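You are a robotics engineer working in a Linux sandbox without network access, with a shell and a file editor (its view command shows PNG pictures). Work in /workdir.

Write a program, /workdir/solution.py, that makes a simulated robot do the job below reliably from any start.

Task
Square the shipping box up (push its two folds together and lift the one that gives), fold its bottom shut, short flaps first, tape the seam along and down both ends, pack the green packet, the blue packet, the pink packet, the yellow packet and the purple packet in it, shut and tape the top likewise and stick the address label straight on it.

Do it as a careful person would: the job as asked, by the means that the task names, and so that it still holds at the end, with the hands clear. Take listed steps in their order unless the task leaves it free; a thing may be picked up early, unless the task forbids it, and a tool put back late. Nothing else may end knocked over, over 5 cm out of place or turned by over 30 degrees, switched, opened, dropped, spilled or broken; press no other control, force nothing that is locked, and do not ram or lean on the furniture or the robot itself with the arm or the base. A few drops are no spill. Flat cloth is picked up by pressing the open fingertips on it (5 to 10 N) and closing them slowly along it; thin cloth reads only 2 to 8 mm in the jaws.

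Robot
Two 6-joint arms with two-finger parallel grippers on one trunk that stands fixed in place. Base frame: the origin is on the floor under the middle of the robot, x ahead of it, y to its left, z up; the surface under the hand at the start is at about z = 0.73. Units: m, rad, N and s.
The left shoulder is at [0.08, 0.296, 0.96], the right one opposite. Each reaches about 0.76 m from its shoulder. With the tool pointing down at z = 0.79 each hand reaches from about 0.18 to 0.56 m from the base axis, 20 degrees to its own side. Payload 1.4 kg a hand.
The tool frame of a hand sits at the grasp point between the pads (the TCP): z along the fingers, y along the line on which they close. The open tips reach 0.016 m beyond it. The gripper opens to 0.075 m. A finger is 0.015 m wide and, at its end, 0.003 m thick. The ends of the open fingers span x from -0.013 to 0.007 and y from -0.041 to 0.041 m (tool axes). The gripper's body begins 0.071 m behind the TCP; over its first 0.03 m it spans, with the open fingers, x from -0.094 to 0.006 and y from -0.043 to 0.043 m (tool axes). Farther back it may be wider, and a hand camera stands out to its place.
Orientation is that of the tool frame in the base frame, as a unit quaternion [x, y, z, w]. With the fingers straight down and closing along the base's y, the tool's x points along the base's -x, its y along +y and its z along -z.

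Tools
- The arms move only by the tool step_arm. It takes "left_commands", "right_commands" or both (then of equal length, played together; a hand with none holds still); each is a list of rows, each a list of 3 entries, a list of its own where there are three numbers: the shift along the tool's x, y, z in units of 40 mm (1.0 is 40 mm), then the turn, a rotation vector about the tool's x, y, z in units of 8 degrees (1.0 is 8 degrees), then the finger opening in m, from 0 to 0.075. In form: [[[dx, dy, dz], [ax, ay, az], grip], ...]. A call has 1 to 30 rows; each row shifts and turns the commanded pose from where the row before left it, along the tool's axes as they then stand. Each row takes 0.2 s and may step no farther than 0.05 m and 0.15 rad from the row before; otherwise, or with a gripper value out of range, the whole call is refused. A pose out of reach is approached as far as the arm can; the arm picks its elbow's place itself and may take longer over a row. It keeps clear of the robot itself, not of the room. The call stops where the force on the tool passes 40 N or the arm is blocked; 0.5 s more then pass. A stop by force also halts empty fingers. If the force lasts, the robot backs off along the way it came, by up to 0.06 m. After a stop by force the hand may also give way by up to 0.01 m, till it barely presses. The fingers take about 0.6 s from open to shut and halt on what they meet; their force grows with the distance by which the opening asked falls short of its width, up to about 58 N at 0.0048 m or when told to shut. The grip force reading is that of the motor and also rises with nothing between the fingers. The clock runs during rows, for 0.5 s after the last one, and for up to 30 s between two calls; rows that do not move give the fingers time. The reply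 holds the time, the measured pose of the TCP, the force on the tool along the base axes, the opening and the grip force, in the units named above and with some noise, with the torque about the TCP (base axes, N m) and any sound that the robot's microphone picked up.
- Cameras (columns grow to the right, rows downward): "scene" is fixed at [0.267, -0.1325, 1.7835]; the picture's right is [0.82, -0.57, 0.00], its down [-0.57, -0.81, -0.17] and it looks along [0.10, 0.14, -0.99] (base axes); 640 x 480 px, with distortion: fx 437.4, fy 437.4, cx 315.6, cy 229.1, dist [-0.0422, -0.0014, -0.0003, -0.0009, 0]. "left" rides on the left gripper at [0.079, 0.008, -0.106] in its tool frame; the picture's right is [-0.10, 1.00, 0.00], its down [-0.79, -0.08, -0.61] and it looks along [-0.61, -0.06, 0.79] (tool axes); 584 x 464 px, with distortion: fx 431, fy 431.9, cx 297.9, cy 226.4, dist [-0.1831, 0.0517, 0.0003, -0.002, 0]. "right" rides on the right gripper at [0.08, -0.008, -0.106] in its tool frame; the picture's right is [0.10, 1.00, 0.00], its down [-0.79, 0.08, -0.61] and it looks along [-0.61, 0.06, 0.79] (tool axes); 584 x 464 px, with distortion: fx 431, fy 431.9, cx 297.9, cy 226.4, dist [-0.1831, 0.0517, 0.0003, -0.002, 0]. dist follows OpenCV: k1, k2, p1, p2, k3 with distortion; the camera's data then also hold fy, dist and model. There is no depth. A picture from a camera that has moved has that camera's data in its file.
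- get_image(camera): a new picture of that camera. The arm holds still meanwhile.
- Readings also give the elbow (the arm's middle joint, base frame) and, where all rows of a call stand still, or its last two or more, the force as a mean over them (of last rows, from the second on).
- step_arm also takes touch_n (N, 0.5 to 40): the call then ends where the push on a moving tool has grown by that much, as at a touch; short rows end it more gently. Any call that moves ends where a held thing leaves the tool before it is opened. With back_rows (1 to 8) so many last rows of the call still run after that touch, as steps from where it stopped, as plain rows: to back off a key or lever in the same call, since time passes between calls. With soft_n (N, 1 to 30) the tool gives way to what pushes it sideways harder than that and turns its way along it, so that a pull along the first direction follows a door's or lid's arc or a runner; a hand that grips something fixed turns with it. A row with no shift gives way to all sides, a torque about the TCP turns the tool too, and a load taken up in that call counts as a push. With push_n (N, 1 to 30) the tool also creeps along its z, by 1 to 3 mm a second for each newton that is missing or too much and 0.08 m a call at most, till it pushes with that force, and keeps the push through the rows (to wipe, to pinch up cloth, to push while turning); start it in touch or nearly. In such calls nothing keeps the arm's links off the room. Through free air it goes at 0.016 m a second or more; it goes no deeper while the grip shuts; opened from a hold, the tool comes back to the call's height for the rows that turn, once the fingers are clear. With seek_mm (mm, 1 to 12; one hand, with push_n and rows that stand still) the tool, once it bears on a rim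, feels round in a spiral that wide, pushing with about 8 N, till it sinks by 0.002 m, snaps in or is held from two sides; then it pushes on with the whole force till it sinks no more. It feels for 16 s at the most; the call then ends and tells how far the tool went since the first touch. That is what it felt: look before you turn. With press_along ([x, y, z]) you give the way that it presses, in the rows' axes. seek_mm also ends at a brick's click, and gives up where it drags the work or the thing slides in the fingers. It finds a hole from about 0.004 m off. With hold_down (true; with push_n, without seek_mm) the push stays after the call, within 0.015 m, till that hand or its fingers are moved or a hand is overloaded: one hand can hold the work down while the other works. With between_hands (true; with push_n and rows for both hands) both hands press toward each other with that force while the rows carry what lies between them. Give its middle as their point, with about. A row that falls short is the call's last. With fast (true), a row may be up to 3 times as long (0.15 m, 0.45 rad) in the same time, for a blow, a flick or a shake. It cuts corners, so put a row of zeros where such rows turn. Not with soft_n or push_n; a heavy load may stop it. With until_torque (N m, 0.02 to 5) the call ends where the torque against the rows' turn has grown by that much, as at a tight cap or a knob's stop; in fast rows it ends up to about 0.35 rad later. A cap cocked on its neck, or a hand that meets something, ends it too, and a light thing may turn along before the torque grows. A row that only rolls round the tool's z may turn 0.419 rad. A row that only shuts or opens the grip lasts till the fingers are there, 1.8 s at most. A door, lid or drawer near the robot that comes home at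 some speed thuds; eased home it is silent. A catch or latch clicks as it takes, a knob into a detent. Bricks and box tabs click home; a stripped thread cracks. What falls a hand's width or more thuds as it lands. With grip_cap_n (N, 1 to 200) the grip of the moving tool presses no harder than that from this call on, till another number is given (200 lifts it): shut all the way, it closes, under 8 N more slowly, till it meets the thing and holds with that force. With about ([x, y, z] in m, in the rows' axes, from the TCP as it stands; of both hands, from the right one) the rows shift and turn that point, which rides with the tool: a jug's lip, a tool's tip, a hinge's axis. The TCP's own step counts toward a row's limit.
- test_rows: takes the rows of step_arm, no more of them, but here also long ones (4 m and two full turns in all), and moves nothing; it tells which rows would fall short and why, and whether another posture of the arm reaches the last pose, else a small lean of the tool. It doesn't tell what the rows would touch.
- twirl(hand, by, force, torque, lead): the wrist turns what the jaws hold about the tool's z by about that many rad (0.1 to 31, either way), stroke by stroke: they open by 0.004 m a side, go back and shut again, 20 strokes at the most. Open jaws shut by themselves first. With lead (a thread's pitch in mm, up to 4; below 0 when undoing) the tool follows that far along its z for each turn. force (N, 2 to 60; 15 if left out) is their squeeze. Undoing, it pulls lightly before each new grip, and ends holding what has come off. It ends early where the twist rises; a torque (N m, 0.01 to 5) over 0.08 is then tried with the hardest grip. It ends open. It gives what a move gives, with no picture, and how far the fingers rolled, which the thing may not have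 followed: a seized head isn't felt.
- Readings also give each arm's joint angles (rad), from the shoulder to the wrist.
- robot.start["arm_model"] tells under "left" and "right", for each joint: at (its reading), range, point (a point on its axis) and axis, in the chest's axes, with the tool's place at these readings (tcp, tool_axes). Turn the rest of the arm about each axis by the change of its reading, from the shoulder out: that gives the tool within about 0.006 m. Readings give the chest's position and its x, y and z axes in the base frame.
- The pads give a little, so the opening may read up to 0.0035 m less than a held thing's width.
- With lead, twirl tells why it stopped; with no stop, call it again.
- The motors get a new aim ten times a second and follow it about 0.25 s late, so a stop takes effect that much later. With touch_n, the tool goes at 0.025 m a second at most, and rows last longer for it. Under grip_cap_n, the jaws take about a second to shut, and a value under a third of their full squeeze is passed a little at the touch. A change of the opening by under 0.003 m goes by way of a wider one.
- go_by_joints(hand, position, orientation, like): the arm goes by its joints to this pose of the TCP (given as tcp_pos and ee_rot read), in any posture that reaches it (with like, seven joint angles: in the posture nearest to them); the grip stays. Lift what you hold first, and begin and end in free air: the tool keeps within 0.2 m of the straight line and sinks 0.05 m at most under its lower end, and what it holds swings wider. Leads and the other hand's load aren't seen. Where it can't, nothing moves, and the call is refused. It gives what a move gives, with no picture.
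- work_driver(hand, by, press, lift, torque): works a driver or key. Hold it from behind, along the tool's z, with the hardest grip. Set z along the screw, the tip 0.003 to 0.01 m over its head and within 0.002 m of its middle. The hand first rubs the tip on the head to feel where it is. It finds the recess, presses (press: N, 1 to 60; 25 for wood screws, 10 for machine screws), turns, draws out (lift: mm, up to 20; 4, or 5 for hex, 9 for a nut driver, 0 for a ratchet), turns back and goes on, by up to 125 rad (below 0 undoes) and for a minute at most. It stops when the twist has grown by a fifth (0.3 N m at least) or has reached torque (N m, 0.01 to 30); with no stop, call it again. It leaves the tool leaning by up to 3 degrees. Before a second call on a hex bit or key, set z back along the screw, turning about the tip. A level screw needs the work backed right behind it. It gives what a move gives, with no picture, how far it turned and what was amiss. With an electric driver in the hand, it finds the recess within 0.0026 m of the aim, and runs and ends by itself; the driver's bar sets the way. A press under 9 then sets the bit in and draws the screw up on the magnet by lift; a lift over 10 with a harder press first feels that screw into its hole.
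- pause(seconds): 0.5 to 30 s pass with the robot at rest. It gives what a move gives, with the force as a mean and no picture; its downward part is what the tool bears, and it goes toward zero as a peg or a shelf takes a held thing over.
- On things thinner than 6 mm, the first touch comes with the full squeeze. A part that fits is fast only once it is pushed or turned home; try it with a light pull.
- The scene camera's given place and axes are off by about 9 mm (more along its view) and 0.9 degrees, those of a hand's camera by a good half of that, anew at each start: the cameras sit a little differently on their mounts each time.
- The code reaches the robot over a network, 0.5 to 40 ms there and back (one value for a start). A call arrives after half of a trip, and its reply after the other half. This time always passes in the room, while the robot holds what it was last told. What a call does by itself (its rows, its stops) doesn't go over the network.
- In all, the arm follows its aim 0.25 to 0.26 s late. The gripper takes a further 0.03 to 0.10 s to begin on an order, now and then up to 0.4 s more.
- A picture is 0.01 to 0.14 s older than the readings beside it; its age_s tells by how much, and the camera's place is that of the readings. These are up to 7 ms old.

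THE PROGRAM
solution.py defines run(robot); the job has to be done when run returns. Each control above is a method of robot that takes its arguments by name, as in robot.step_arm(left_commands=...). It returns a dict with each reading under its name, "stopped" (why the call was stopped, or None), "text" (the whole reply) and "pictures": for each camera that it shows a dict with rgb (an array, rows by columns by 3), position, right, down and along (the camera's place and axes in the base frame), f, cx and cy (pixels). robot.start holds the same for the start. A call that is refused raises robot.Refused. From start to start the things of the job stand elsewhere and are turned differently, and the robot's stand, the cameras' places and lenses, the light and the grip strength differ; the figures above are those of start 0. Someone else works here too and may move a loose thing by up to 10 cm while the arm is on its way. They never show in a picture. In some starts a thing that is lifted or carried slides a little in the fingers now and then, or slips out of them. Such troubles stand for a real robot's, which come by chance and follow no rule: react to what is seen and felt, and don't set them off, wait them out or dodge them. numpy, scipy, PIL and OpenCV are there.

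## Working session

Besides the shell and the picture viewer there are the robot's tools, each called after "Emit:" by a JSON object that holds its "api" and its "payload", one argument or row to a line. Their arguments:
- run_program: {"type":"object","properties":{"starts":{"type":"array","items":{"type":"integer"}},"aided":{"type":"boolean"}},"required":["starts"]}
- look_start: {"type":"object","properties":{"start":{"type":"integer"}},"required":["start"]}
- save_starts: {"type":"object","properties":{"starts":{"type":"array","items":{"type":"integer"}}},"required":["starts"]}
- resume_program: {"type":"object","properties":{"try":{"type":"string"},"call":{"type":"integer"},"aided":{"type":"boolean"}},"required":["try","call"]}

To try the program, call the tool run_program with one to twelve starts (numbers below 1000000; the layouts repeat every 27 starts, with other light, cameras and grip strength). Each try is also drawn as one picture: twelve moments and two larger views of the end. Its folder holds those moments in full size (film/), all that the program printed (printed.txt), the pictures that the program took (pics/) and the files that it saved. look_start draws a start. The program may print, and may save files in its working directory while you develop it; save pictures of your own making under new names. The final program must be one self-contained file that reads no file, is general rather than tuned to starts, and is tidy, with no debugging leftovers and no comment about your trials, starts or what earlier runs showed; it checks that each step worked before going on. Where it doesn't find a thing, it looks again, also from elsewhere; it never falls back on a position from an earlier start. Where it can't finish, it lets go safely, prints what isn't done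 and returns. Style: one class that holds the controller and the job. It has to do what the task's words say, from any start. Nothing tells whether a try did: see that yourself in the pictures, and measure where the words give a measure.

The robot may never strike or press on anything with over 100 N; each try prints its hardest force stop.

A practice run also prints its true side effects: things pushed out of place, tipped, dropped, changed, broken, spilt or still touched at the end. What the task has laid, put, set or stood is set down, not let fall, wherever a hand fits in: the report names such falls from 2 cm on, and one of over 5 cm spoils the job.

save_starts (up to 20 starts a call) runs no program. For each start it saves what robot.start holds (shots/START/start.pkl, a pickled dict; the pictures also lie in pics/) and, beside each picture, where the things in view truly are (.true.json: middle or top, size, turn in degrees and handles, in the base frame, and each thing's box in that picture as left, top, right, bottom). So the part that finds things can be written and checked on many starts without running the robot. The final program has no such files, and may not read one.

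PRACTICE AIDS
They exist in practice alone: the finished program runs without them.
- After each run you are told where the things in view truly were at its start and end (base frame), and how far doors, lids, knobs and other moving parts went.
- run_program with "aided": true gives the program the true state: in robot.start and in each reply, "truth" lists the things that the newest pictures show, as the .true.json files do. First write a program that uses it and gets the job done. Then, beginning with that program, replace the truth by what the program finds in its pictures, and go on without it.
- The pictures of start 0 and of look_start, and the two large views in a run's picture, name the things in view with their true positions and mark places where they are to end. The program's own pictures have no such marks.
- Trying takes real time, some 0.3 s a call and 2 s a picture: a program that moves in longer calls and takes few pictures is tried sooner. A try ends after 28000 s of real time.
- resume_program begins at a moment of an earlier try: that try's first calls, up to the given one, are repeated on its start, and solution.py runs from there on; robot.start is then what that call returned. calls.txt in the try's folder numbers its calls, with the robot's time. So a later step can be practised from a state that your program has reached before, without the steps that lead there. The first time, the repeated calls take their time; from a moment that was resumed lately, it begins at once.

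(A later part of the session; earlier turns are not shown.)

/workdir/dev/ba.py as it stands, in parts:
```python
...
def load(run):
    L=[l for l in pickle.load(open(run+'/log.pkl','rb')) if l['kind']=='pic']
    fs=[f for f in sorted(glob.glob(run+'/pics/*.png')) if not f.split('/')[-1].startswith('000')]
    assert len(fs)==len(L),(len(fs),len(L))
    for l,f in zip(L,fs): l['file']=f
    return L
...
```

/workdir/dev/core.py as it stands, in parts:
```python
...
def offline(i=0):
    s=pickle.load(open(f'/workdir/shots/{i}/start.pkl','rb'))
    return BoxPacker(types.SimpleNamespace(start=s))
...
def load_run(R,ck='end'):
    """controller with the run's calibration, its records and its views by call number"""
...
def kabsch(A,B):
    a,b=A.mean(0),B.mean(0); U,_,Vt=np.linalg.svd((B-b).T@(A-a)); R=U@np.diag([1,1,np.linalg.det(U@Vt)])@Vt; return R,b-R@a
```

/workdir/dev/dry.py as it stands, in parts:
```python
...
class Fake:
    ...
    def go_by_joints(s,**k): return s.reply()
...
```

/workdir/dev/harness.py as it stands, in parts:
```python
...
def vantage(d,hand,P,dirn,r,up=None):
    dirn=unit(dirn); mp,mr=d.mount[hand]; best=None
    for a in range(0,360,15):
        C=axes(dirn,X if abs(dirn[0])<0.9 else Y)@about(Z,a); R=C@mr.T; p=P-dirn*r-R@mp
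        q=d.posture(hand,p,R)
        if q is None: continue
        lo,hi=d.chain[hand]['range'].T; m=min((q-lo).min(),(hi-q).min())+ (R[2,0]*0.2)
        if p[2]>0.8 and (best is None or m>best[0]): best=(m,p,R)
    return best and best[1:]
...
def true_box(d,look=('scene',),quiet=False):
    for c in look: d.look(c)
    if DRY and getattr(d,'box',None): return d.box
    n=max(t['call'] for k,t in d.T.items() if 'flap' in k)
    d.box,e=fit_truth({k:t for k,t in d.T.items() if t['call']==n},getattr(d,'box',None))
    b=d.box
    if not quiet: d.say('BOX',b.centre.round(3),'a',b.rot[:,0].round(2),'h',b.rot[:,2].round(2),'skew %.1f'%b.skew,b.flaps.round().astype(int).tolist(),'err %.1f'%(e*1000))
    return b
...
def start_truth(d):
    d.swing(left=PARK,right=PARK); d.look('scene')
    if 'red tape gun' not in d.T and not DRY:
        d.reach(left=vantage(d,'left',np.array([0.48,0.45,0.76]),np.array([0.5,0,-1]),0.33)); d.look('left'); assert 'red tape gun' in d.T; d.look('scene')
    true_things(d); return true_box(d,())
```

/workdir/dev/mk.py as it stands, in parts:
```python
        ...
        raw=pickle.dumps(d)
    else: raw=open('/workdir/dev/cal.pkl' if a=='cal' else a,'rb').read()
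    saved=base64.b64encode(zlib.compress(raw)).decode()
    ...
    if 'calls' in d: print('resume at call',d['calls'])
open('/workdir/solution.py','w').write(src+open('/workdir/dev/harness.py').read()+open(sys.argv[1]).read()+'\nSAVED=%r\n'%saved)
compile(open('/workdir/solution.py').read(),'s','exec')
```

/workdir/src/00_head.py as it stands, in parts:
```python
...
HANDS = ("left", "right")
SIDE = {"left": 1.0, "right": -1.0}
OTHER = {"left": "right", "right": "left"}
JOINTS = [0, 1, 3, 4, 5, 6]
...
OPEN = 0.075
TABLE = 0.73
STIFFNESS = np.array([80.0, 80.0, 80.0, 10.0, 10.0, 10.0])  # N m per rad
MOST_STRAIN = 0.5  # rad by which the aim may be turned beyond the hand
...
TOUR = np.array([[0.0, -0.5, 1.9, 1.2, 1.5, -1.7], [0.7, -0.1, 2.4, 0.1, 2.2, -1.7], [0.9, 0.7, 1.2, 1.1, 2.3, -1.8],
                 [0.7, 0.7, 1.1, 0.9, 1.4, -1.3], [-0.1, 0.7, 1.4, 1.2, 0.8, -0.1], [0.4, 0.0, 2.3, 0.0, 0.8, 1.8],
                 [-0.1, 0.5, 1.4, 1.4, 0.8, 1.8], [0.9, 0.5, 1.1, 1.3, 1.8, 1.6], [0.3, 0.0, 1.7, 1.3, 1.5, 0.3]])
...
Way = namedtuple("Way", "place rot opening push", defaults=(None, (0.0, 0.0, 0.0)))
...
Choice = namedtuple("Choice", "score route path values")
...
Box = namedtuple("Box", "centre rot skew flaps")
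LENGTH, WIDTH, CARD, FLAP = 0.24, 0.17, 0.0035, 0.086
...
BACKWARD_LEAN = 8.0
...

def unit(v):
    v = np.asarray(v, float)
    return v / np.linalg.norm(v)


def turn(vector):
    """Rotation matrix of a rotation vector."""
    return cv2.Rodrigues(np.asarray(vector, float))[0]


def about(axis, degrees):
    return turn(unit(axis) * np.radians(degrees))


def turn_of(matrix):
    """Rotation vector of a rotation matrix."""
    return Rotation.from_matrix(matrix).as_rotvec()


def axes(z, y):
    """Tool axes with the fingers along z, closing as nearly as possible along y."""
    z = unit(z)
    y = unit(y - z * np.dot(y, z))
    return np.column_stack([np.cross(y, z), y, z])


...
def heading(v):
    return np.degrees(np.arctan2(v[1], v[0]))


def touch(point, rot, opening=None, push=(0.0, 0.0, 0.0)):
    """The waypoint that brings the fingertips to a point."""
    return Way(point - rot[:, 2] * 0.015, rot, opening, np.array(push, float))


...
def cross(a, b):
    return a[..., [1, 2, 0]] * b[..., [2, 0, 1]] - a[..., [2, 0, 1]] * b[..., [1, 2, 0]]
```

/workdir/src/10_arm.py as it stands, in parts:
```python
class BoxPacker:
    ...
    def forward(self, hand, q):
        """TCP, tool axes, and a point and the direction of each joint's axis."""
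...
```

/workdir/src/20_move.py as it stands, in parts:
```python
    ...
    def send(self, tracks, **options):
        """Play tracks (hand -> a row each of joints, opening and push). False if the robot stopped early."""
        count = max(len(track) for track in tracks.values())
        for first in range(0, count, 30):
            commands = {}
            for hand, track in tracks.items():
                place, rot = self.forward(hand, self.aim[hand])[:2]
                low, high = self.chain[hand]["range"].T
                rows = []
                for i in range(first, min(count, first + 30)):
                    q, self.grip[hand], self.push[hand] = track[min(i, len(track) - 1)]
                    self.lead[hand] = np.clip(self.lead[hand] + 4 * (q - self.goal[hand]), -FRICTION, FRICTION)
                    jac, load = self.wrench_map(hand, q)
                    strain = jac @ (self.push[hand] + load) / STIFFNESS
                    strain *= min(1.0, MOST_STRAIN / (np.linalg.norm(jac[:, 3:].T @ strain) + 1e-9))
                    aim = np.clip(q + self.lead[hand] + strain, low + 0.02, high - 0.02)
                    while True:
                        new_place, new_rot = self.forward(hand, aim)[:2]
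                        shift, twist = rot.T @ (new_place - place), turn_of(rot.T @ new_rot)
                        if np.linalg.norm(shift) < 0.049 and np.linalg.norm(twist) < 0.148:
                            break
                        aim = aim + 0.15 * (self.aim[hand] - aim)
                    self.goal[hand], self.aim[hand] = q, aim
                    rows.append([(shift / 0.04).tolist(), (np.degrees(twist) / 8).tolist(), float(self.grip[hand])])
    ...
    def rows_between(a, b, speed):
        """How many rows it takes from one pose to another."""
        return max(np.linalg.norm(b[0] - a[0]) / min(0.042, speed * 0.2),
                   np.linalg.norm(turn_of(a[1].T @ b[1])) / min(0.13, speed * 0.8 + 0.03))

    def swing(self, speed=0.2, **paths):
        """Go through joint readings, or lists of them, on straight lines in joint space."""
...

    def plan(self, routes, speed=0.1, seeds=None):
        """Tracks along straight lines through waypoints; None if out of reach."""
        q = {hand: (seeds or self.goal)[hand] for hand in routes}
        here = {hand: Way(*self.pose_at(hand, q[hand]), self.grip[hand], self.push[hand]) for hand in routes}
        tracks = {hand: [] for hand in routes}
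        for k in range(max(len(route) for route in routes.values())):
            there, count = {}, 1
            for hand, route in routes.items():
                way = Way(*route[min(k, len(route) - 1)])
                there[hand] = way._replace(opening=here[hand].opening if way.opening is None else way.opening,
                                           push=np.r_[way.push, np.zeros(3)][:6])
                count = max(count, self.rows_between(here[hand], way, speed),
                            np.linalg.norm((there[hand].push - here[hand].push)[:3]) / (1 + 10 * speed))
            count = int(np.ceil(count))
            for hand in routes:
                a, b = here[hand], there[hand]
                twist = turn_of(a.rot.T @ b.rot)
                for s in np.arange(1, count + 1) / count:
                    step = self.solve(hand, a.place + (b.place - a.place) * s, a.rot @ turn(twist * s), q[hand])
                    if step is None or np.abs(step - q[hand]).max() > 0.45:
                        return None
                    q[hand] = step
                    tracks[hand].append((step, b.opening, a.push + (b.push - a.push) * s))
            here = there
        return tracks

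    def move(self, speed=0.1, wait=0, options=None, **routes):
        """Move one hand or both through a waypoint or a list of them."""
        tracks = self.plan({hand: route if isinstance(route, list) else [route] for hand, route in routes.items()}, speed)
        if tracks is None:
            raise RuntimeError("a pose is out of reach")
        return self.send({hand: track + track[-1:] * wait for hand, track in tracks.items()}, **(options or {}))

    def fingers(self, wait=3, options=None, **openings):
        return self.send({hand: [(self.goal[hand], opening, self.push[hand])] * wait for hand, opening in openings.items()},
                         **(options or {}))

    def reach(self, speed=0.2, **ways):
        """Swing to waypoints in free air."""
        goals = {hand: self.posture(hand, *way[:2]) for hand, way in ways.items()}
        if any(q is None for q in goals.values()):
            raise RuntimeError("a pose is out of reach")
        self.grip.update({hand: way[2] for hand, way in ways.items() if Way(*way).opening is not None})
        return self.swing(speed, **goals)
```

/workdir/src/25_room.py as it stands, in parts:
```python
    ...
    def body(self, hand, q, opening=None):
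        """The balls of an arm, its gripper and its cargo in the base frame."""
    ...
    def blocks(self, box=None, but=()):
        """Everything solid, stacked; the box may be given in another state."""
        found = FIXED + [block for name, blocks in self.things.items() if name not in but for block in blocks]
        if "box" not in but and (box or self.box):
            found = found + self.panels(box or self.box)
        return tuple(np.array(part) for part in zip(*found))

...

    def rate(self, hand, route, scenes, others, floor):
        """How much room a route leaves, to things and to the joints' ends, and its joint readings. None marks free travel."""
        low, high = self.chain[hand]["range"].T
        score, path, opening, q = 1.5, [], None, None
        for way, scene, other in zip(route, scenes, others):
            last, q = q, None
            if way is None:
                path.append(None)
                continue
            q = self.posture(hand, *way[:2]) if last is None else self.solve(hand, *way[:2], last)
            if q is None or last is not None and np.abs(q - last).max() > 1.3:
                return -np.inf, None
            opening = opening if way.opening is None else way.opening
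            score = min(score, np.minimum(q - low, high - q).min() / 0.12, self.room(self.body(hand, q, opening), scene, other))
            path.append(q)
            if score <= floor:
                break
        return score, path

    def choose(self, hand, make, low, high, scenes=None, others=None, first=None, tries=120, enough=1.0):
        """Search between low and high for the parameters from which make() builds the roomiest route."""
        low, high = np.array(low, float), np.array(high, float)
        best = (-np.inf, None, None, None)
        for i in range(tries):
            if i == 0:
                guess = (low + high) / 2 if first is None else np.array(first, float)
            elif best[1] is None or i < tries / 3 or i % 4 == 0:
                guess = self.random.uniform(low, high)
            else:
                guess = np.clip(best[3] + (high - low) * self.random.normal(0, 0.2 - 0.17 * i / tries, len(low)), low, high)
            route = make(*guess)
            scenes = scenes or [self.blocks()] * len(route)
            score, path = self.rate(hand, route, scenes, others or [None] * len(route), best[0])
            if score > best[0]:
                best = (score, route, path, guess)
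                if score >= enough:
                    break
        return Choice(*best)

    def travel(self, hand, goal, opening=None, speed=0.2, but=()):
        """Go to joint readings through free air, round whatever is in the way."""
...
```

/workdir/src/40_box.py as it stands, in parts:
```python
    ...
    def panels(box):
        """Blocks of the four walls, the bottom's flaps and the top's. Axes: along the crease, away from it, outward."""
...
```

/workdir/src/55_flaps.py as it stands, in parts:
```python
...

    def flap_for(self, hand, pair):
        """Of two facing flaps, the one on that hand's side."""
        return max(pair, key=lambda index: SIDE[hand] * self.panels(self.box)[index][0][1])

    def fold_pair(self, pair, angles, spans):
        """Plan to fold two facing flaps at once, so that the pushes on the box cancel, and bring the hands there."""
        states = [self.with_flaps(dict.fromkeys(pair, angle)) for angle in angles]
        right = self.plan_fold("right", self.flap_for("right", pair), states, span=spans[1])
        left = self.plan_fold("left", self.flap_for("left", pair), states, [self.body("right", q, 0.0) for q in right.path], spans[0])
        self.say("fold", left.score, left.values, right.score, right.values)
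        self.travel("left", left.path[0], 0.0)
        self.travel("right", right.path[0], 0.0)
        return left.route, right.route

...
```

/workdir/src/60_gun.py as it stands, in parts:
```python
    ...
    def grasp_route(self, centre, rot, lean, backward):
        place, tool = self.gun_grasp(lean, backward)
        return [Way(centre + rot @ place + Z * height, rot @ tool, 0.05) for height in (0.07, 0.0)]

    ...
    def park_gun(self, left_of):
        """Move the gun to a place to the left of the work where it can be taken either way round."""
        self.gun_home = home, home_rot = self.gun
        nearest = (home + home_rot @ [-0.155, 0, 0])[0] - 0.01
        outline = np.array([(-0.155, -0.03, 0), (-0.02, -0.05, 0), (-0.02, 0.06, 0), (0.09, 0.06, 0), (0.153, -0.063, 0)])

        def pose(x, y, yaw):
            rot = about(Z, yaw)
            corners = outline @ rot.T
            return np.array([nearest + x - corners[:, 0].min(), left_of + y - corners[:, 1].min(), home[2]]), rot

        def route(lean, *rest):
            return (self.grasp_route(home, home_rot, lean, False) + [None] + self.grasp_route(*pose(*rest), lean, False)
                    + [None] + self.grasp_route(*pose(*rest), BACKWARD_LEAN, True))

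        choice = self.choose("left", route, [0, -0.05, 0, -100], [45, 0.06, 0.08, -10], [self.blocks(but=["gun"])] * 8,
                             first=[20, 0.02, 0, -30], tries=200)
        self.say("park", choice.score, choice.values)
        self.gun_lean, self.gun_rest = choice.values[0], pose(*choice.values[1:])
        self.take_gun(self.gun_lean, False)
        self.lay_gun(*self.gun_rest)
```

```bash
cd /workdir; cat > src/50_turn.py <<'E'

    # ---------------------------------------------------------------- turning the box

    def set_on_table(self, box, lift=0.0):
        """The same box with its lowest corner on the table, or so far above it."""
        lowest = min(centre[2] - np.abs(rot[2]) @ half for centre, rot, half in self.panels(box))
        return box._replace(centre=box.centre + Z * (TABLE + lift - lowest))

    def side_for(self, hand, pair):
        """Of two facing walls or flaps, the one on that hand's side."""
        return max(pair, key=lambda index: SIDE[hand] * self.panels(self.box)[index][0][1])

    def plan_turn(self, pair, spot, swing, roll=0.0, driver=None, raised=0.0, tries=120):
        """Routes that hold the box between two walls as in a lathe, roll it, swing it round and set it down at a spot.

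        The driver's open fingertips roll it; a hand with shut fingers is a pivot.
        """
        box, count = self.box, 7 if abs(roll) < 100 else 11
        axis = self.panels(box)[self.side_for("left", pair)][1][:, 2]
        shares = np.r_[0, 0, np.linspace(0, 1, count), 1, 1]
        lifts = np.r_[0, 0, [0.025 if roll else 0.008] * count, 0, 0]
        outs = np.r_[0.025, [0] * (count + 2), 0.025]
        states = [self.set_on_table(box._replace(centre=box.centre + (np.r_[spot, 0] - box.centre) * share,
                                                 rot=about(Z, swing * share) @ about(axis, roll * share) @ box.rot), up)
                  for share, up in zip(shares, lifts)]
        scenes = [self.blocks(state) for state in states]

        def grips(hand):
            for state, share, out in zip(states, shares, outs):
                centre, rot, _ = self.panels(state)[self.side_for(hand, pair)]
                yield centre + rot[:, 2] * (CARD / 2 + out) + rot[:, 1] * raised, rot, share

        def drive(held, spin, *leans):
            return [touch(point, rot @ about(Z, spin) @ about(Y, 180 + np.interp(share, [0, 0.5, 1], leans)), 0.05)
                    for point, rot, share in held]

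        def pivot(held, *angles):
            route = []
            for point, rot, share in held:
                spin, across, down = np.array(angles[:3]) * (1 - share) + np.array(angles[3:]) * share
                tool = about(Z, heading(-rot[:, 2]) + across) @ about(Y, 90 + down) @ about(Z, spin)
                route.append(touch(point, tool, 0.0))
            return route

        choices = {hand: self.choose(hand, partial(drive, list(grips(hand))), [-180, -50, -40, -50], [180, 50, 40, 50], scenes,
                                     tries=3 * tries) if hand == driver else
                   self.choose(hand, partial(pivot, list(grips(hand))), [-130, -55, 0] * 2, [130, 55, 55] * 2, scenes,
                               tries=2 * tries) for hand in HANDS}
        return states, choices

    def turn_box(self, states, choices, squeeze=4.5):
        routes = {hand: choice.route for hand, choice in choices.items()}
        for hand, choice in choices.items():
            self.travel(hand, choice.path[0], choice.route[0].opening)
        pressed = {hand: [way._replace(push=unit(far.place + far.rot[:, 2] * 0.015 - way.place - way.rot[:, 2] * 0.015) * squeeze)
                          for way, far in zip(routes[hand], routes[OTHER[hand]])] for hand in HANDS}
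        self.move(0.04, **{hand: [routes[hand][1], pressed[hand][1]] for hand in HANDS})
        self.move(0.1, **{hand: route[2:-1] for hand, route in pressed.items()}); true_box(self, ())
        self.move(0.05, **{hand: route[-2:] for hand, route in routes.items()})
        self.box = states[-1]
E
python3 - <<'E'
s=open('/workdir/src/55_flaps.py').read()
i=s.index('    def flap_for'); j=s.index('    def fold_pair')
s=s[:i]+s[j:]; s=s.replace('flap_for','side_for')
open('/workdir/src/55_flaps.py','w').write(s)
E
cat > /tmp/t4.py <<'E'
import sys,time; sys.path.insert(0,'/workdir/dev')
from core import *
b,rec,V=load_run('runs/034_start9','squared'); lying=Box(*b.box[1:])
f=lambda c:'%5.2f %-40s'%(c.score,'' if c.values is None else c.values.round(0))
def rep(name,*a,**k):
    t=time.time(); st,c=b.plan_turn(*a,**k); print(name,'L',f(c['left']),'R',f(c['right']),'%.1fs'%(time.time()-t),flush=True); return st
for y in (0.1,0.16,0.22):
  b.box=lying._replace(centre=np.r_[0.37,y,lying.centre[2]])
  for drv in HANDS:
    for sw in (0,-25):
      st=rep('tumble y%.2f %s sw%d'%(y,drv,sw),(0,1),(0.38,y),sw,90,drv)
print(st[-1].rot)
for y in (0.1,0.18):
  for phi,pair in ((90,(0,1)),(65,(0,1)),(65,(2,3))):
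    b.box=b.set_on_table(Box(np.array([0.38,y,0]),about(Z,phi)@about(X,180),90,np.zeros((2,4))))
    rep('yaw y%.2f from %d %s'%(y,phi,pair),pair,(0.40,0.07),25-phi)
for drv in HANDS:
  for roll in (180,-180):
    for raised in (0,0.02):
      b.box=b.set_on_table(Box(np.array([0.40,0.07,0]),about(Z,25)@about(X,180),90,np.array([[90.]*4,[0]*4])))
      rep('flip %s %d %.2f'%(drv,roll,raised),(2,3),(0.40,0.07),0,roll,drv,raised)
E
python3 /tmp/t4.py
```

```text
tumble y0.10 left sw0 L  1.09 [109. -36. -18. -43.]                    R  1.11 [ 0.  0. 28.  0.  0. 28.]                1.7s
tumble y0.10 left sw-25 L  -inf                                          R  1.50 [81.  6. 29. 78.  7. 33.]                2.5s
tumble y0.10 right sw0 L  1.50 [-130.   -3.   44. -130.   -1.   44.]    R  0.83 [131.  18. -13. -18.]                    2.2s
tumble y0.10 right sw-25 L  1.50 [ -6.  36.  17. -77.  44.  23.]          R -0.48 [-143.   49.   16.   15.]                2.8s
tumble y0.16 left sw0 L  0.86 [102. -28. -24. -45.]                    R  1.50 [102. -34.  20.  76. -18.  39.]          2.6s
tumble y0.16 left sw-25 L  -inf                                          R  1.26 [ 25. -12.  28. -25.  33.  21.]          2.7s
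tumble y0.16 right sw0 L  1.27 [-130.    0.   34. -130.   44.   18.]    R  1.05 [158.  25.   1. -37.]                    1.3s
tumble y0.16 right sw-25 L  1.18 [-75.  16.  22. -55.  43.   8.]          R  -inf                                          2.5s
tumble y0.22 left sw0 L  -inf                                          R  1.50 [ 80. -19.  36. 123.  10.  38.]          3.1s
tumble y0.22 left sw-25 L  -inf                                          R  1.50 [-17.  16.  24. -53.  15.  15.]          2.9s
tumble y0.22 right sw0 L  1.50 [-37.  26.  25. -12.  36.  12.]          R  1.41 [-144.   11.    7.   13.]                1.0s
tumble y0.22 right sw-25 L  1.18 [-67.  12.  40. -20.  44.  19.]          R  1.50 [-167.   19.    8.   24.]                1.4s
[[ 0.4339  0.9009 -0.0105]
 [ 0.9004 -0.434  -0.0291]
 [-0.0308  0.0032 -0.9995]]
yaw y0.10 from 90 (0, 1) L -2.10 [-16.  11.  41. -12.  53.  55.]          R -0.13 [ 29.  19.  49. -55. -31.  46.]          3.0s
yaw y0.10 from 65 (0, 1) L  -inf                                          R  0.89 [-33.  -5.  16. -50.  26.  38.]          3.1s
yaw y0.10 from 65 (2, 3) L -0.17 [-32. -33.  47.  56.  16.  55.]          R  1.03 [ 73. -55.   6. 100.  -5.  37.]          2.1s
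yaw y0.18 from 90 (0, 1) L  -inf                                          R -0.25 [-91. -37.  55. -39. -24.  46.]          2.6s
yaw y0.18 from 65 (0, 1) L  -inf                                          R -0.15 [ 39.  46.  35.   6. -16.  55.]          3.1s
yaw y0.18 from 65 (2, 3) L -0.17 [ 22. -10.  51.  -5.  25.  53.]          R  1.01 [ 62. -55.  12.  30. -40.  20.]          2.2s
flip left 180 0.00 L  -inf                                          R  1.02 [ 33. -45.  24.  77. -14.  41.]          3.3s
flip left 180 0.02 L  -inf                                          R  1.50 [ 78. -46.  10. 108.  -3.  41.]          2.5s
flip left -180 0.00 L  -inf                                          R  1.02 [130. -31.  29.  96.  -4.  51.]          3.3s
flip left -180 0.02 L  -inf                                          R  1.20 [ 39. -37.  11.  47. -43.  30.]          3.9s
flip right 180 0.00 L  1.50 [44. -4. 22. 51. -4. 26.]                R  -inf                                          3.7s
flip right 180 0.02 L  1.30 [  12.   -8.   20. -112.  -28.   13.]    R  -inf                                          3.2s
flip right -180 0.00 L  1.35 [-123.  -28.   32.  -87.   -8.   33.]    R  -inf                                          3.3s
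flip right -180 0.02 L  1.30 [-105.   22.   30.   54.   -5.   18.]    R  -inf                                          3.8s
```

```bash
cd /workdir; cat > /tmp/t5.py <<'E'
import sys,time; sys.path.insert(0,'/workdir/dev')
from core import *
for st in (0,7):
  b=offline(st)
  for h in HANDS:
    tcp,rot,P,S=b.forward(h,np.array([0,0,0,0,np.pi/2,0.]))
    print(h,b.robot.start['chest position'],b.robot.start['chest axes']);print(np.c_[P,S].round(4)); print(tcp,rot.round(4).tolist())
print(b.chain['left']['range'])
E
python3 /tmp/t5.py
```

```text
left [-0.0001, -0.0001, 0.9602] [[1.0, 0.0, 0.0], [0.0, 1.0, 0.0], [0.0, 0.0, 1.0]]
[[ 0.0599  0.2999  0.9193  0.      0.     -1.    ]
 [ 0.0799  0.2998  0.9602  0.      1.      0.    ]
 [ 0.0799  0.2998  1.2242  0.      1.      0.    ]
 [ 0.0199  0.2999  1.4691  0.      1.     -0.    ]
 [-0.0197  0.2999  1.5431 -1.      0.     -0.    ]
 [ 0.0198  0.2999  1.5784  0.0001 -0.     -1.    ]]
[0.0638 0.2999 1.7094] [[1.0, 0.0001, -0.0001], [-0.0001, 1.0, 0.0], [0.0001, -0.0, 1.0]]
right [-0.0001, -0.0001, 0.9602] [[1.0, 0.0, 0.0], [0.0, 1.0, 0.0], [0.0, 0.0, 1.0]]
[[ 0.0599 -0.3001  0.9193  0.      0.      1.    ]
 [ 0.0799 -0.3001  0.9602 -0.      1.      0.    ]
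 [ 0.0799 -0.3001  1.2242 -0.      1.     -0.    ]
 [ 0.0199 -0.3001  1.4692 -0.      1.     -0.    ]
 [-0.0196 -0.3001  1.5432  1.      0.0001 -0.0001]
 [ 0.0199 -0.3001  1.5785  0.0002  0.0001  1.    ]]
[ 0.0639 -0.3001  1.7094] [[1.0, -0.0001, 0.0002], [0.0001, 1.0, 0.0001], [-0.0002, -0.0001, 1.0]]
left [0.0, -0.0001, 0.9599] [[1.0, 0.0004, 0.0], [-0.0004, 1.0, 0.0], [0.0, 0.0, 1.0]]
[[ 0.06    0.2999  0.919   0.      0.     -1.    ]
 [ 0.08    0.2999  0.9599  0.0001  1.      0.    ]
 [ 0.08    0.2999  1.2239  0.0001  1.     -0.    ]
 [ 0.02    0.2999  1.4689  0.0001  1.     -0.    ]
 [-0.0195  0.2999  1.5429 -1.      0.0001  0.    ]
 [ 0.02    0.2999  1.5782 -0.      0.     -1.    ]]
[0.064  0.2999 1.7091] [[1.0, 0.0001, 0.0], [-0.0001, 1.0, -0.0], [-0.0, 0.0, 1.0]]
right [0.0, -0.0001, 0.9599] [[1.0, 0.0004, 0.0], [-0.0004, 1.0, 0.0], [0.0, 0.0, 1.0]]
[[ 0.06   -0.3001  0.919   0.      0.      1.    ]
 [ 0.08   -0.3001  0.9599  0.0001  1.      0.    ]
 [ 0.08   -0.3001  1.2239  0.0001  1.     -0.    ]
 [ 0.02   -0.3     1.4689  0.0001  1.      0.    ]
 [-0.0194 -0.3001  1.543   1.     -0.0001 -0.0001]
 [ 0.02   -0.3001  1.5782  0.     -0.      1.    ]]
[ 0.0641 -0.3001  1.7092] [[1.0, 0.0001, 0.0001], [-0.0001, 1.0, -0.0], [-0.0001, 0.0, 1.0]]
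[[-2.5831  3.0194]
 [-1.5359  2.0595]
 [ 0.0349  3.0543]
 [-1.5359  1.5359]
 [ 0.0349  3.1067]
 [-2.0595  2.0595]]
```

```bash
cd /workdir; cat dev/mkcal.py dev/e1.py; mkdir -p old; cp -r src old/src_0630; grep -n "chain" src/*.py dev/harness.py | cut -c1-140 | grep -v "^src/10_arm"
```

```text
from core import *
from t_anchor import anchor
import os
cal=pickle.load(open('cal.pkl','rb')) if os.path.exists('cal.pkl') else {}
for run in sys.argv[1:]:
    s=int(run.split('start')[1]);b=offline(s);key=tuple(np.round(b.state['pictures']['scene']['position'],3));m0=dict(b.mount)
    ck=pickle.load(open(run+'/ck_end.pkl','rb'));V=pickle.load(open(run+'/views.pkl','rb'))
    for k in ('chain','offset','mount'): setattr(b,k,ck[k])
    print(s,*[np.degrees(b.offset[h]).round(1) for h in HANDS],*[((b.mount[h][0]-m0[h][0])*1000).round(1) for h in HANDS])
    x=anchor(b,V,truth(s));C=np.array([.5,0,.75]);R=turn(x[3:6]).T
    b.shift_frame(R,C-R@(C+x[:3]),V)
    cal[key]={k:getattr(b,k) for k in ('chain','offset','mount')}
    pickle.dump((cal[key],V),open('/workdir/dev/views%d.pkl'%s,'wb'))
pickle.dump(cal,open('cal.pkl','wb'))
def main(d):
    V=d.calibrate()
    pickle.dump(V,open('views.pkl','wb'))
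src/20_move.py:25:                low, high = self.chain[hand]["range"].T
src/25_room.py:54:        low, high = self.chain[hand]["range"].T
src/25_room.py:95:        low, high = self.chain[hand]["range"].T
src/30_calib.py:181:        for chain in self.chain.values():
src/30_calib.py:182:            chain.update(point=chain["point"] @ rot.T + shift, axis=chain["axis"] @ rot.T,
src/30_calib.py:183:                         tcp=rot @ chain["tcp"] + shift, tool=rot @ chain["tool"])
dev/harness.py:68:        lo,hi=d.chain[hand]['range'].T; m=min((q-lo).min(),(hi-q).min())+ (R[2,0]*0.2)
```

```bash
cd /workdir; cat > src/10_arm.py <<'E'
class BoxPacker:
    """Controller and job. Poses are true poses in a frame level with the table; joints are as the motors read them."""

    def __init__(self, robot):
        self.robot = robot
        self.state = robot.start
        self.base = (np.array(self.state["chest axes"]).T, np.array(self.state["chest position"]))
        self.low, self.high = np.array(self.state["arm_model"]["left"]["range"])[JOINTS].T
        self.low[2] = 0.4  # short of the straight elbow
        self.offset = {hand: np.zeros(6) for hand in HANDS}
        self.aim = {hand: self.joints(hand) for hand in HANDS}
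        self.goal = dict(self.aim)
        self.lead = {hand: np.zeros(6) for hand in HANDS}
        self.push = {hand: np.zeros(6) for hand in HANDS}
        self.grip = dict.fromkeys(HANDS, OPEN)
        self.load = dict.fromkeys(HANDS)
        self.cargo = {hand: np.zeros((0, 5)) for hand in HANDS}
        self.adrift = set()
        self.random = np.random.default_rng(0)
        self.box, self.things = None, {}
        self.mount, self.lens = {}, {}
        for name, picture in self.state["pictures"].items():
            place = np.array(picture["position"])
            rot = Rotation.from_matrix(np.column_stack([picture[k] for k in ("right", "down", "along")])).as_matrix()
            if name in HANDS:
                tcp, tool = self.forward(name, self.joints(name))[:2]
                place, rot = tool.T @ (place - tcp), tool.T @ rot
            self.mount[name] = (place, rot)
            self.lens[name] = (np.array([[picture["f"], 0, picture["cx"]], [0, picture["fy"], picture["cy"]], [0, 0, 1]]),
                               np.array(picture["dist"], float))

    # ---------------------------------------------------------------- kinematics (for one posture or a stack)

    def forward(self, hand, q):
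        """TCP, tool axes, and a point and the direction of each joint's axis."""
        side, (chest, origin) = SIDE[hand], self.base
        plane = chest @ spun(2, -side * q[..., 0])
        links = plane[..., None, :, :] @ spun(1, np.cumsum(q[..., 1:4], -1))
        tool = links[..., 2, :, :] @ spun(0, side * (np.pi / 2 - q[..., 4])) @ spun(2, -side * q[..., 5])
        points, spins = np.zeros(q.shape + (3,)), np.empty(q.shape + (3,))
        points[..., 0, :] = origin + chest @ (ARM_ROOT * [1, side, 1])
        points[..., 1, :] = plane[..., 0] * SHOULDER
        points[..., 2:5, :] = (links @ LINKS[:, :, None])[..., 0]
        points = np.cumsum(points, -2)
        spins[..., 0, :], spins[..., 1:4, :] = -side * chest[:, 2], plane[..., None, :, 1]
        spins[..., 4, :], spins[..., 5, :] = -side * links[..., 2, :, 0], -side * tool[..., 2]
        return points[..., 5, :] + tool @ WRIST_TO_TCP, tool, points, spins

    def sag(self, hand, q):
        """How far the links lie from the motors' readings under their own weight and the load."""
        tcp, rot, points, spins = self.forward(hand, q)
        mass, centre = self.load[hand] or (0.0, np.zeros(3))
        masses = np.array([0.0, 1.3, 0.9, 0.45, 0.35, 0.75 + mass])
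        last = tcp + rot @ (0.75 * np.array([-0.035, 0, -0.095]) + mass * centre) / masses[5]
        centres = np.concatenate([(points[..., :5, :] + points[..., 1:, :]) / 2, last[..., None, :]], -2)
        beyond = np.triu(np.ones((6, 6))) * masses
        lever = beyond @ centres - beyond.sum(1)[:, None] * points
        torque = 9.81 * (spins[..., 1] * lever[..., 0] - spins[..., 0] * lever[..., 1]) * [0, 1, 1, 1, 1, 1]
        return np.radians(torque * [0, 0.04, 0.04, 0.25, 0.25, 0.25] + 0.15 * np.tanh(torque / 0.05))

    def true_joints(self, hand, q):
        return q + self.offset[hand] + self.sag(hand, q)

    def pose_at(self, hand, q):
        return self.forward(hand, self.true_joints(hand, q))[:2]

    def joints(self, hand):
        return np.array(self.state[hand + "_joint angles"])[JOINTS]

    def pose(self, hand):
        """Where the hand truly is."""
        return self.pose_at(hand, self.joints(hand))

    def target(self, hand):
        """Where the hand was last sent."""
        return self.pose_at(hand, self.goal[hand])

    def inverse(self, hand, place, rot):
        """Elbow-up joint readings for a pose; they leave their range the more, the farther it is out of reach."""
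        side, (chest, origin) = SIDE[hand], self.base
        wrist = (place - rot @ WRIST_TO_TCP - origin) @ chest - ARM_ROOT * [1, side, 1]
        yaw = np.arctan2(wrist[..., 1], wrist[..., 0])
        tool = spun(2, -yaw) @ chest.T @ rot
        pitch = np.arctan2(-tool[..., 2, 2], tool[..., 0, 2]) + np.pi / 2
        out = np.hypot(wrist[..., 0], wrist[..., 1]) - SHOULDER - LINKS[2, 2] * np.sin(pitch)
        up = wrist[..., 2] - LINKS[2, 2] * np.cos(pitch)
        upper, fore = np.linalg.norm(LINKS[:2], axis=1)
        stretch = (out ** 2 + up ** 2 - upper ** 2 - fore ** 2) / (2 * upper * fore)
        bend = np.arccos(np.clip(stretch, -1, 1)) - np.maximum(stretch - 1, 0)
        shoulder = np.arctan2(out, up) - np.arctan2(fore * np.sin(bend), upper + fore * np.cos(bend))
        elbow = bend - np.arctan2(LINKS[1, 0], LINKS[1, 2])
        q = np.stack([-side * yaw, shoulder, elbow, pitch - shoulder - elbow, np.arccos(np.clip(-side * tool[..., 1, 2], -1, 1)),
                      -side * np.arctan2(tool[..., 1, 0], tool[..., 1, 1])], -1)
        return q - self.offset[hand] - self.sag(hand, q)

    def slack(self, q):
        """How far the joints are from the nearest end of their range."""
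        return np.minimum(q - self.low, self.high - q).min()

    def posture(self, hand, place, rot):
        q = self.inverse(hand, place, rot)
        if self.slack(q) < 0.03:
            raise Setback("a pose is out of the %s arm's reach" % hand)
        return q

E
python3 - <<'E'
s=open('/workdir/src/00_head.py').read()
s=s.replace('''STIFFNESS =''','''ARM_ROOT, SHOULDER = np.array([0.06, 0.3, 0.0]), 0.02  # the left arm's upright axis from the chest; the shoulder from it
LINKS = np.array([[0.0, 0.0, 0.264], [-0.06, 0.0, 0.245], [0.0, 0.0, 0.074]])  # of an arm that points straight up
WRIST_TO_TCP = np.array([0.044, 0.0, 0.1662])
STIFFNESS =''')
s=s.replace('''def unit(v):''','''class Setback(Exception):
    """A step can't be done as things stand."""


def unit(v):''')
s=s.replace('''def about(axis''','''def spun(axis, angles):
    """Rotation matrices about the x, y or z axis (0, 1, 2)."""
    out, i, k = np.zeros(np.shape(angles) + (3, 3)), (axis + 1) % 3, (axis + 2) % 3
    cos, sin = np.cos(angles), np.sin(angles)
    out[..., axis, axis], out[..., i, i], out[..., k, k], out[..., k, i], out[..., i, k] = 1, cos, cos, sin, -sin
    return out


def about(axis''')
s=s.replace('''    v = np.asarray(v, float)
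    return v / np.linalg.norm(v)''','''    v = np.asarray(v, float)
    return v / np.sqrt(v @ v)''')
s=s.replace("return np.column_stack([np.cross(y, z), y, z])","return np.array([cross(y, z), y, z]).T")
open('/workdir/src/00_head.py','w').write(s)

s=open('/workdir/src/20_move.py').read()
s=s.replace('''                low, high = self.chain[hand]["range"].T\n''','')
s=s.replace("aim = np.clip(q + self.lead[hand] + strain, low + 0.02, high - 0.02)","aim = np.clip(q + self.lead[hand] + strain, self.low + 0.02, self.high - 0.02)")
i=s.index("    def plan(self"); j=s.index("    def fingers")
s=s[:i]+'''    def move(self, speed=0.1, wait=0, options=None, **routes):
        """Move one hand or both on straight lines through a waypoint or a list of them."""
        routes = {hand: route if isinstance(route, list) else [route] for hand, route in routes.items()}
        here = {hand: Way(*self.target(hand), self.grip[hand], self.push[hand]) for hand in routes}
        tracks = {hand: [] for hand in routes}
        for k in range(max(len(route) for route in routes.values())):
            there, count = {}, 1
            for hand, route in routes.items():
                way = Way(*route[min(k, len(route) - 1)])
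                there[hand] = way._replace(opening=here[hand].opening if way.opening is None else way.opening,
                                           push=np.r_[way.push, np.zeros(3)][:6])
                count = max(count, self.rows_between(here[hand], way, speed),
                            np.linalg.norm((there[hand].push - here[hand].push)[:3]) / (1 + 10 * speed))
            for hand in routes:
                a, b = here[hand], there[hand]
                twist = turn_of(a.rot.T @ b.rot)
                tracks[hand] += [(self.posture(hand, a.place + (b.place - a.place) * share, a.rot @ turn(twist * share)),
                                  b.opening, a.push + (b.push - a.push) * share)
                                 for share in np.linspace(0, 1, int(np.ceil(count)) + 1)[1:]]
            here = there
        return self.send({hand: track + track[-1:] * wait for hand, track in tracks.items()}, **(options or {}))

'''+s[j:]
i=s.index("    def reach(self")
s=s[:i].rstrip()+'\n'
s=s.replace('''            place, rot = self.forward(hand, self.aim[hand])[:2]
            try:
                self.state = self.robot.go_by_joints(hand=hand, position=place.tolist(),
                                                     orientation=Rotation.from_matrix(rot).as_quat().tolist(),''','''            place, rot = self.forward(hand, self.aim[hand])[:2]
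            back = np.array(self.state["chest axes"]).T @ self.base[0].T
            place = self.state["chest position"] + back @ (place - self.base[1])
            try:
                self.state = self.robot.go_by_joints(hand=hand, position=place.tolist(),
                                                     orientation=Rotation.from_matrix(back @ rot).as_quat().tolist(),''')
open('/workdir/src/20_move.py','w').write(s)

s=open('/workdir/src/30_calib.py').read()
s=s.replace('''        for chain in self.chain.values():
            chain.update(point=chain["point"] @ rot.T + shift, axis=chain["axis"] @ rot.T,
                         tcp=rot @ chain["tcp"] + shift, tool=rot @ chain["tool"])
''','''        self.base = (rot @ self.base[0], rot @ self.base[1] + shift)
''')
open('/workdir/src/30_calib.py','w').write(s)

s=open('/workdir/src/25_room.py').read()
i=s.index("    def rate(")
s=s[:i]+'''    def rate(self, hand, route, scenes, others, floor):
        """How much room a route leaves, to things and to the joints' ends, and its joint readings."""
        path = self.inverse(hand, np.array([way.place for way in route]), np.array([way.rot for way in route]))
        score = min(1.5, self.slack(path) / 0.12)
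        for k in self.random.permutation(len(route)):
            if score <= floor:
                break
            score = min(score, self.room(self.body(hand, path[k], route[k].opening), scenes[k], others[k]))
        return score, path

    def choose(self, hand, make, low, high, scenes=None, others=None, first=None, tries=300, enough=1.0):
        """Search between low and high for the parameters from which make() builds the roomiest route."""
        low, high = np.array(low, float), np.array(high, float)
        best = []
        for i in range(tries):
            if i == 0:
                guess = (low + high) / 2 if first is None else np.array(first, float)
            elif i < tries / 4:
                guess = self.random.uniform(low, high)
            else:
                parent = best[self.random.integers(len(best) if i < 0.75 * tries else 1)].values
                guess = np.clip(parent + (high - low) * self.random.normal(0, 0.15 - 0.13 * i / tries, len(low)), low, high)
            route = make(*guess)
            scenes = scenes or [self.blocks()] * len(route)
            score, path = self.rate(hand, route, scenes, others or [None] * len(route), best[4].score if i > 4 else -np.inf)
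            best = sorted(best + [Choice(score, route, path, guess)], key=lambda choice: -choice.score)[:5]
            if score >= enough:
                break
        return best[0]

    def travel(self, hand, goal, opening=None, speed=0.2, but=()):
        """Go to joint readings through free air, round whatever is in the way."""
        scene, other = self.blocks(but=but), self.body(OTHER[hand], self.goal[OTHER[hand]])
        openings = {self.grip[hand], self.grip[hand] if opening is None else opening}
        reach = np.array([1.0, 1.0, 0.9, 0.6, 0.5, 0.3])

        def room(q):
            return min(self.room(self.body(hand, q, gap), scene, other, False) for gap in openings)

        def nearby(q, spread):
            return np.clip(q + self.random.normal(0, spread, 6) / reach, self.low + 0.1, self.high - 0.1)

        def back_out(q):
            branch = [q]
            while room(branch[-1]) < 1.5 and len(branch) < 12:
                branch.append(max([branch[-1]] + [nearby(branch[-1], 0.012) for _ in range(25)], key=room))
            return branch

        trees = [[back_out(q)] for q in (self.goal[hand], goal)]
        marks = np.array(trees[0][0] + trees[1][0])
        tight = np.array([room(q) for q in marks]) - 0.15

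        def free(a, b):
            count = int(np.linalg.norm((b - a) * reach) / 0.03) + 1
            for share in self.random.permutation(count) + 1:
                q = a + (b - a) * share / count
                if room(q) < min(1.5, (tight + 5 * np.linalg.norm((marks - q) * reach, axis=1)).min()):
                    return False
            return True

        def length(path):
            return np.linalg.norm(np.diff(path, axis=0) * reach, axis=1).sum()

        path = trees[0][0] + trees[1][0][::-1] if free(trees[0][0][-1], trees[1][0][-1]) else None
        for i in range(3000):
            if path:
                break
            grown, far = trees[i % 2], trees[1 - i % 2]
            centre = grown[self.random.integers(len(grown))][-1] if i % 3 else (grown[0][-1] + far[0][-1]) / 2
            q = nearby(centre, self.random.uniform(0.03, 0.4))
            branch = min(grown, key=lambda branch: length([branch[-1], q]))
            if free(branch[-1], q):
                grown.append(branch + [q])
                meet = min(far, key=lambda branch: length([branch[-1], q]))
                if free(q, meet[-1]):
                    path = (grown[-1] + meet[::-1])[::1 if i % 2 == 0 else -1]
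        if not path:
            raise Setback("no free way for the %s arm" % hand)
        for i in range(30 + 5 * len(path)):
            if len(path) == 2:
                break
            k = self.random.integers(1, len(path) - 1)
            between = path[k - 1] + (path[k + 1] - path[k - 1]) * self.random.uniform()
            moved = path[k] + (between - path[k]) * self.random.uniform(0.1, 0.7) * (self.random.uniform(size=6) < 0.6)
            if free(path[k - 1], path[k + 1]):
                del path[k]
            elif length([path[k - 1], moved, path[k + 1]]) < length(path[k - 1:k + 2]) and free(path[k - 1], moved) \\
                    and free(moved, path[k + 1]):
                path[k] = moved
        if opening is not None:
            self.grip[hand] = opening
        return self.swing(speed, **{hand: path[1:]})
'''
open('/workdir/src/25_room.py','w').write(s)

s=open('/workdir/src/60_gun.py').read()
s=s.replace('''            return (self.grasp_route(home, home_rot, lean, False) + [None] + self.grasp_route(*pose(*rest), lean, False)
                    + [None] + self.grasp_route(*pose(*rest), BACKWARD_LEAN, True))''','''            return (self.grasp_route(home, home_rot, lean, False) + self.grasp_route(*pose(*rest), lean, False)
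                    + self.grasp_route(*pose(*rest), BACKWARD_LEAN, True))''').replace('* 8,','* 6,').replace('tries=200','tries=400')
open('/workdir/src/60_gun.py','w').write(s)

s=open('/workdir/dev/harness.py').read()
s=s.replace('''        q=d.posture(hand,p,R)
        if q is None: continue
        lo,hi=d.chain[hand]['range'].T; m=min((q-lo).min(),(hi-q).min())+ (R[2,0]*0.2)''','''        q=d.inverse(hand,p,R)
        if d.slack(q)<0.05: continue
        m=d.slack(q)+ (R[2,0]*0.2)''')
s=s.replace("d.reach(left=vantage(d,'left',np.array([0.48,0.45,0.76]),np.array([0.5,0,-1]),0.33))","d.swing(left=d.posture('left',*vantage(d,'left',np.array([0.48,0.45,0.76]),np.array([0.5,0,-1]),0.33)))")
open('/workdir/dev/harness.py','w').write(s)
E
cat > /tmp/conv.py <<'E'
import sys,time; sys.path.insert(0,'/workdir/dev')
from core import *
G={}; exec(''.join(open(f).read() for f in sorted(glob.glob('/workdir/old/src_0630/*.py'))),G)
import shutil,os
if not os.path.exists('old/cal_chain.pkl'): shutil.copy('dev/cal.pkl','old/cal_chain.pkl')
cal=pickle.load(open('old/cal_chain.pkl','rb')); new={}
for st in (9,7,2):
    s=pickle.load(open(f'shots/{st}/start.pkl','rb')); key=tuple(np.round(s['pictures']['scene']['position'],3))
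    o=G['BoxPacker'](types.SimpleNamespace(start=s)); n=offline(st)
    for h in HANDS: print('raw',h,((n.forward(h,n.joints(h))[0]-s[h+'_tcp_pos'])*1000).round(2),(n.mount[h][0]-o.mount[h][0]).round(4))
    c0={h:dict(o.chain[h]) for h in HANDS}; o.__dict__.update(cal[key])
    R,t=kabsch(np.vstack([c0[h]['point'] for h in HANDS]),np.vstack([o.chain[h]['point'] for h in HANDS]))
    n.base=(R@n.base[0],R@n.base[1]+t); n.offset=o.offset; n.mount=o.mount
    for h in HANDS:
        E=[]
        for q in TOUR:
            a,b=o.pose_at(h,q),n.pose_at(h,q); q2=n.inverse(h,*b); E.append([np.linalg.norm(a[0]-b[0])*1000,np.degrees(np.linalg.norm(turn_of(a[1].T@b[1]))),np.abs(q2-q).max()*1000])
        print(st,h,np.max(E,0))
    new[key]=dict(base=n.base,offset=n.offset,mount=n.mount)
    if st==9:
        ck=pickle.load(open('runs/034_start9/ck_squared.pkl','rb')); ck.pop('chain'); ck.update(base=n.base,low=n.low,high=n.high); pickle.dump(ck,open('runs/034_start9/ck_squared.pkl','wb'))
pickle.dump(new,open('dev/cal.pkl','wb'))
E
python3 /tmp/conv.py; sed -i "s/('chain','offset','mount')/('base','offset','mount')/g" dev/mkcal.py; python3 /tmp/t4.py
```

```text
raw left [-0.11 -0.12  0.08] [0.     0.0001 0.0002]
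raw right [-0.24 -0.36  0.25] [-0.0002  0.0002  0.0003]
9 left [0.4056 0.1288 0.7336]
9 right [0.4329 0.1352 0.4036]
raw left [-0.07  0.05 -0.21] [-0.0002 -0.0002 -0.    ]
raw right [ 0.1  -0.3  -0.22] [0.0002 0.     0.    ]
7 left [0.485  0.1565 0.4164]
7 right [0.5246 0.1588 0.5846]
raw left [-0.37  0.07  0.05] [-0.0003 -0.0001  0.0001]
raw right [ 0.21  0.21 -0.13] [ 0.0005 -0.0003  0.    ]
2 left [0.4399 0.1339 0.2826]
2 right [0.4492 0.1394 0.4773]
tumble y0.10 left sw0 L  1.32 [111. -40. -14. -39.]                    R  1.12 [ 0.  0. 28.  0.  0. 28.]                0.4s
tumble y0.10 left sw-25 L -0.80 [ 96. -22. -20. -49.]                    R  1.00 [67. -5. 18. 16.  4. 25.]                0.5s
tumble y0.10 right sw0 L  1.38 [-112.   15.   49.  -35.   26.   17.]    R  1.04 [148.  22.   5. -33.]                    0.2s
tumble y0.10 right sw-25 L  1.48 [-130.    2.   48.  -65.   21.   42.]    R  0.92 [-133.   26.   13.   16.]                0.8s
tumble y0.16 left sw0 L  1.00 [104. -42. -32. -45.]                    R  1.09 [ 0.  0. 28.  0.  0. 28.]                0.5s
tumble y0.16 left sw-25 L -1.82 [ 95. -39. -34. -50.]                    R  1.50 [15. -9. 24. 11. -1. 19.]                0.5s
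tumble y0.16 right sw0 L  1.15 [-111.   11.   45.  -37.   35.    8.]    R  1.50 [156.  25.   1. -11.]                    0.4s
tumble y0.16 right sw-25 L  1.10 [-102.   30.   25.  -70.   31.   41.]    R  0.23 [180.  13.  22.  29.]                    0.6s
tumble y0.22 left sw0 L  0.64 [ 98. -49. -35. -46.]                    R  1.50 [ 67. -32.  16.  57. -27.  24.]          0.5s
tumble y0.22 left sw-25 L -4.65 [ 95. -20. -21. -50.]                    R  1.15 [-37. -16.  12. -52. -15.  14.]          0.5s
tumble y0.22 right sw0 L  1.16 [-107.   36.   23.  -71.   40.   19.]    R  1.50 [173.  14.  17.   9.]                    0.3s
tumble y0.22 right sw-25 L  1.28 [-63.  36.  29. -68.  42.  25.]          R  1.40 [-160.   24.    1.   17.]                0.4s
[[ 0.4339  0.9009 -0.0105]
 [ 0.9004 -0.434  -0.0291]
 [-0.0308  0.0032 -0.9995]]
yaw y0.10 from 90 (0, 1) L  0.20 [-122.    6.   36.  -22.   55.   39.]    R  0.72 [89. -3. 10. 81. -2. 42.]                0.8s
yaw y0.10 from 65 (0, 1) L -1.93 [ -45.   49.   25. -130.   55.   53.]    R  1.15 [-59.  15.  29. -20.  43.  21.]          0.8s
yaw y0.10 from 65 (2, 3) L  0.86 [-71.  18.  41. -62.  19.  38.]          R  1.20 [ 98. -48.   9.  68. -40.  35.]          0.8s
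yaw y0.18 from 90 (0, 1) L -0.09 [-69.  21.  33. -27.  55.  45.]          R -0.13 [-14.  -4.  52.  37.  11.  47.]          0.9s
yaw y0.18 from 65 (0, 1) L -1.93 [ -87.   30.   54. -130.   55.   53.]    R  1.05 [ 28.  11.   7. -31.  40.  25.]          0.9s
yaw y0.18 from 65 (2, 3) L -0.13 [16.  7. 51. 28. 24. 41.]                R  1.22 [ 27. -47.  17.  68. -30.   0.]          0.9s
flip left 180 0.00 L -1.24 [-36.  27. -37. -40.]                    R  1.48 [ 73. -26.  23.  89.  -3.  48.]          0.8s
flip left 180 0.02 L -2.32 [-33.  31. -38. -45.]                    R  1.00 [ 76. -40.  19.  39. -36.  39.]          0.8s
flip left -180 0.00 L -1.38 [ 57. -27.  25.  28.]                    R  0.79 [ 39. -25.  13.  52. -48.  30.]          1.3s
flip left -180 0.02 L -1.63 [ 54. -42.  40.  39.]                    R  1.16 [ 69. -27.  12.  94. -23.  34.]          0.8s
flip right 180 0.00 L  1.23 [-30.  -1.  17. -31.   9.  28.]          R -7.13 [-138.  -38.  -35.  -19.]                0.6s
flip right 180 0.02 L  1.21 [ 39. -12.   8. -27. -15.  21.]          R -7.24 [-138.  -41.  -28.  -18.]                0.7s
flip right -180 0.00 L  1.03 [-26.   8.  19.  61.   2.  28.]          R -8.31 [-95.  12.  40.  31.]                    0.7s
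flip right -180 0.02 L  1.50 [  25.   -1.   17. -130.    6.   39.]    R -7.38 [ 46. -28. -26. -41.]                    0.7s
```

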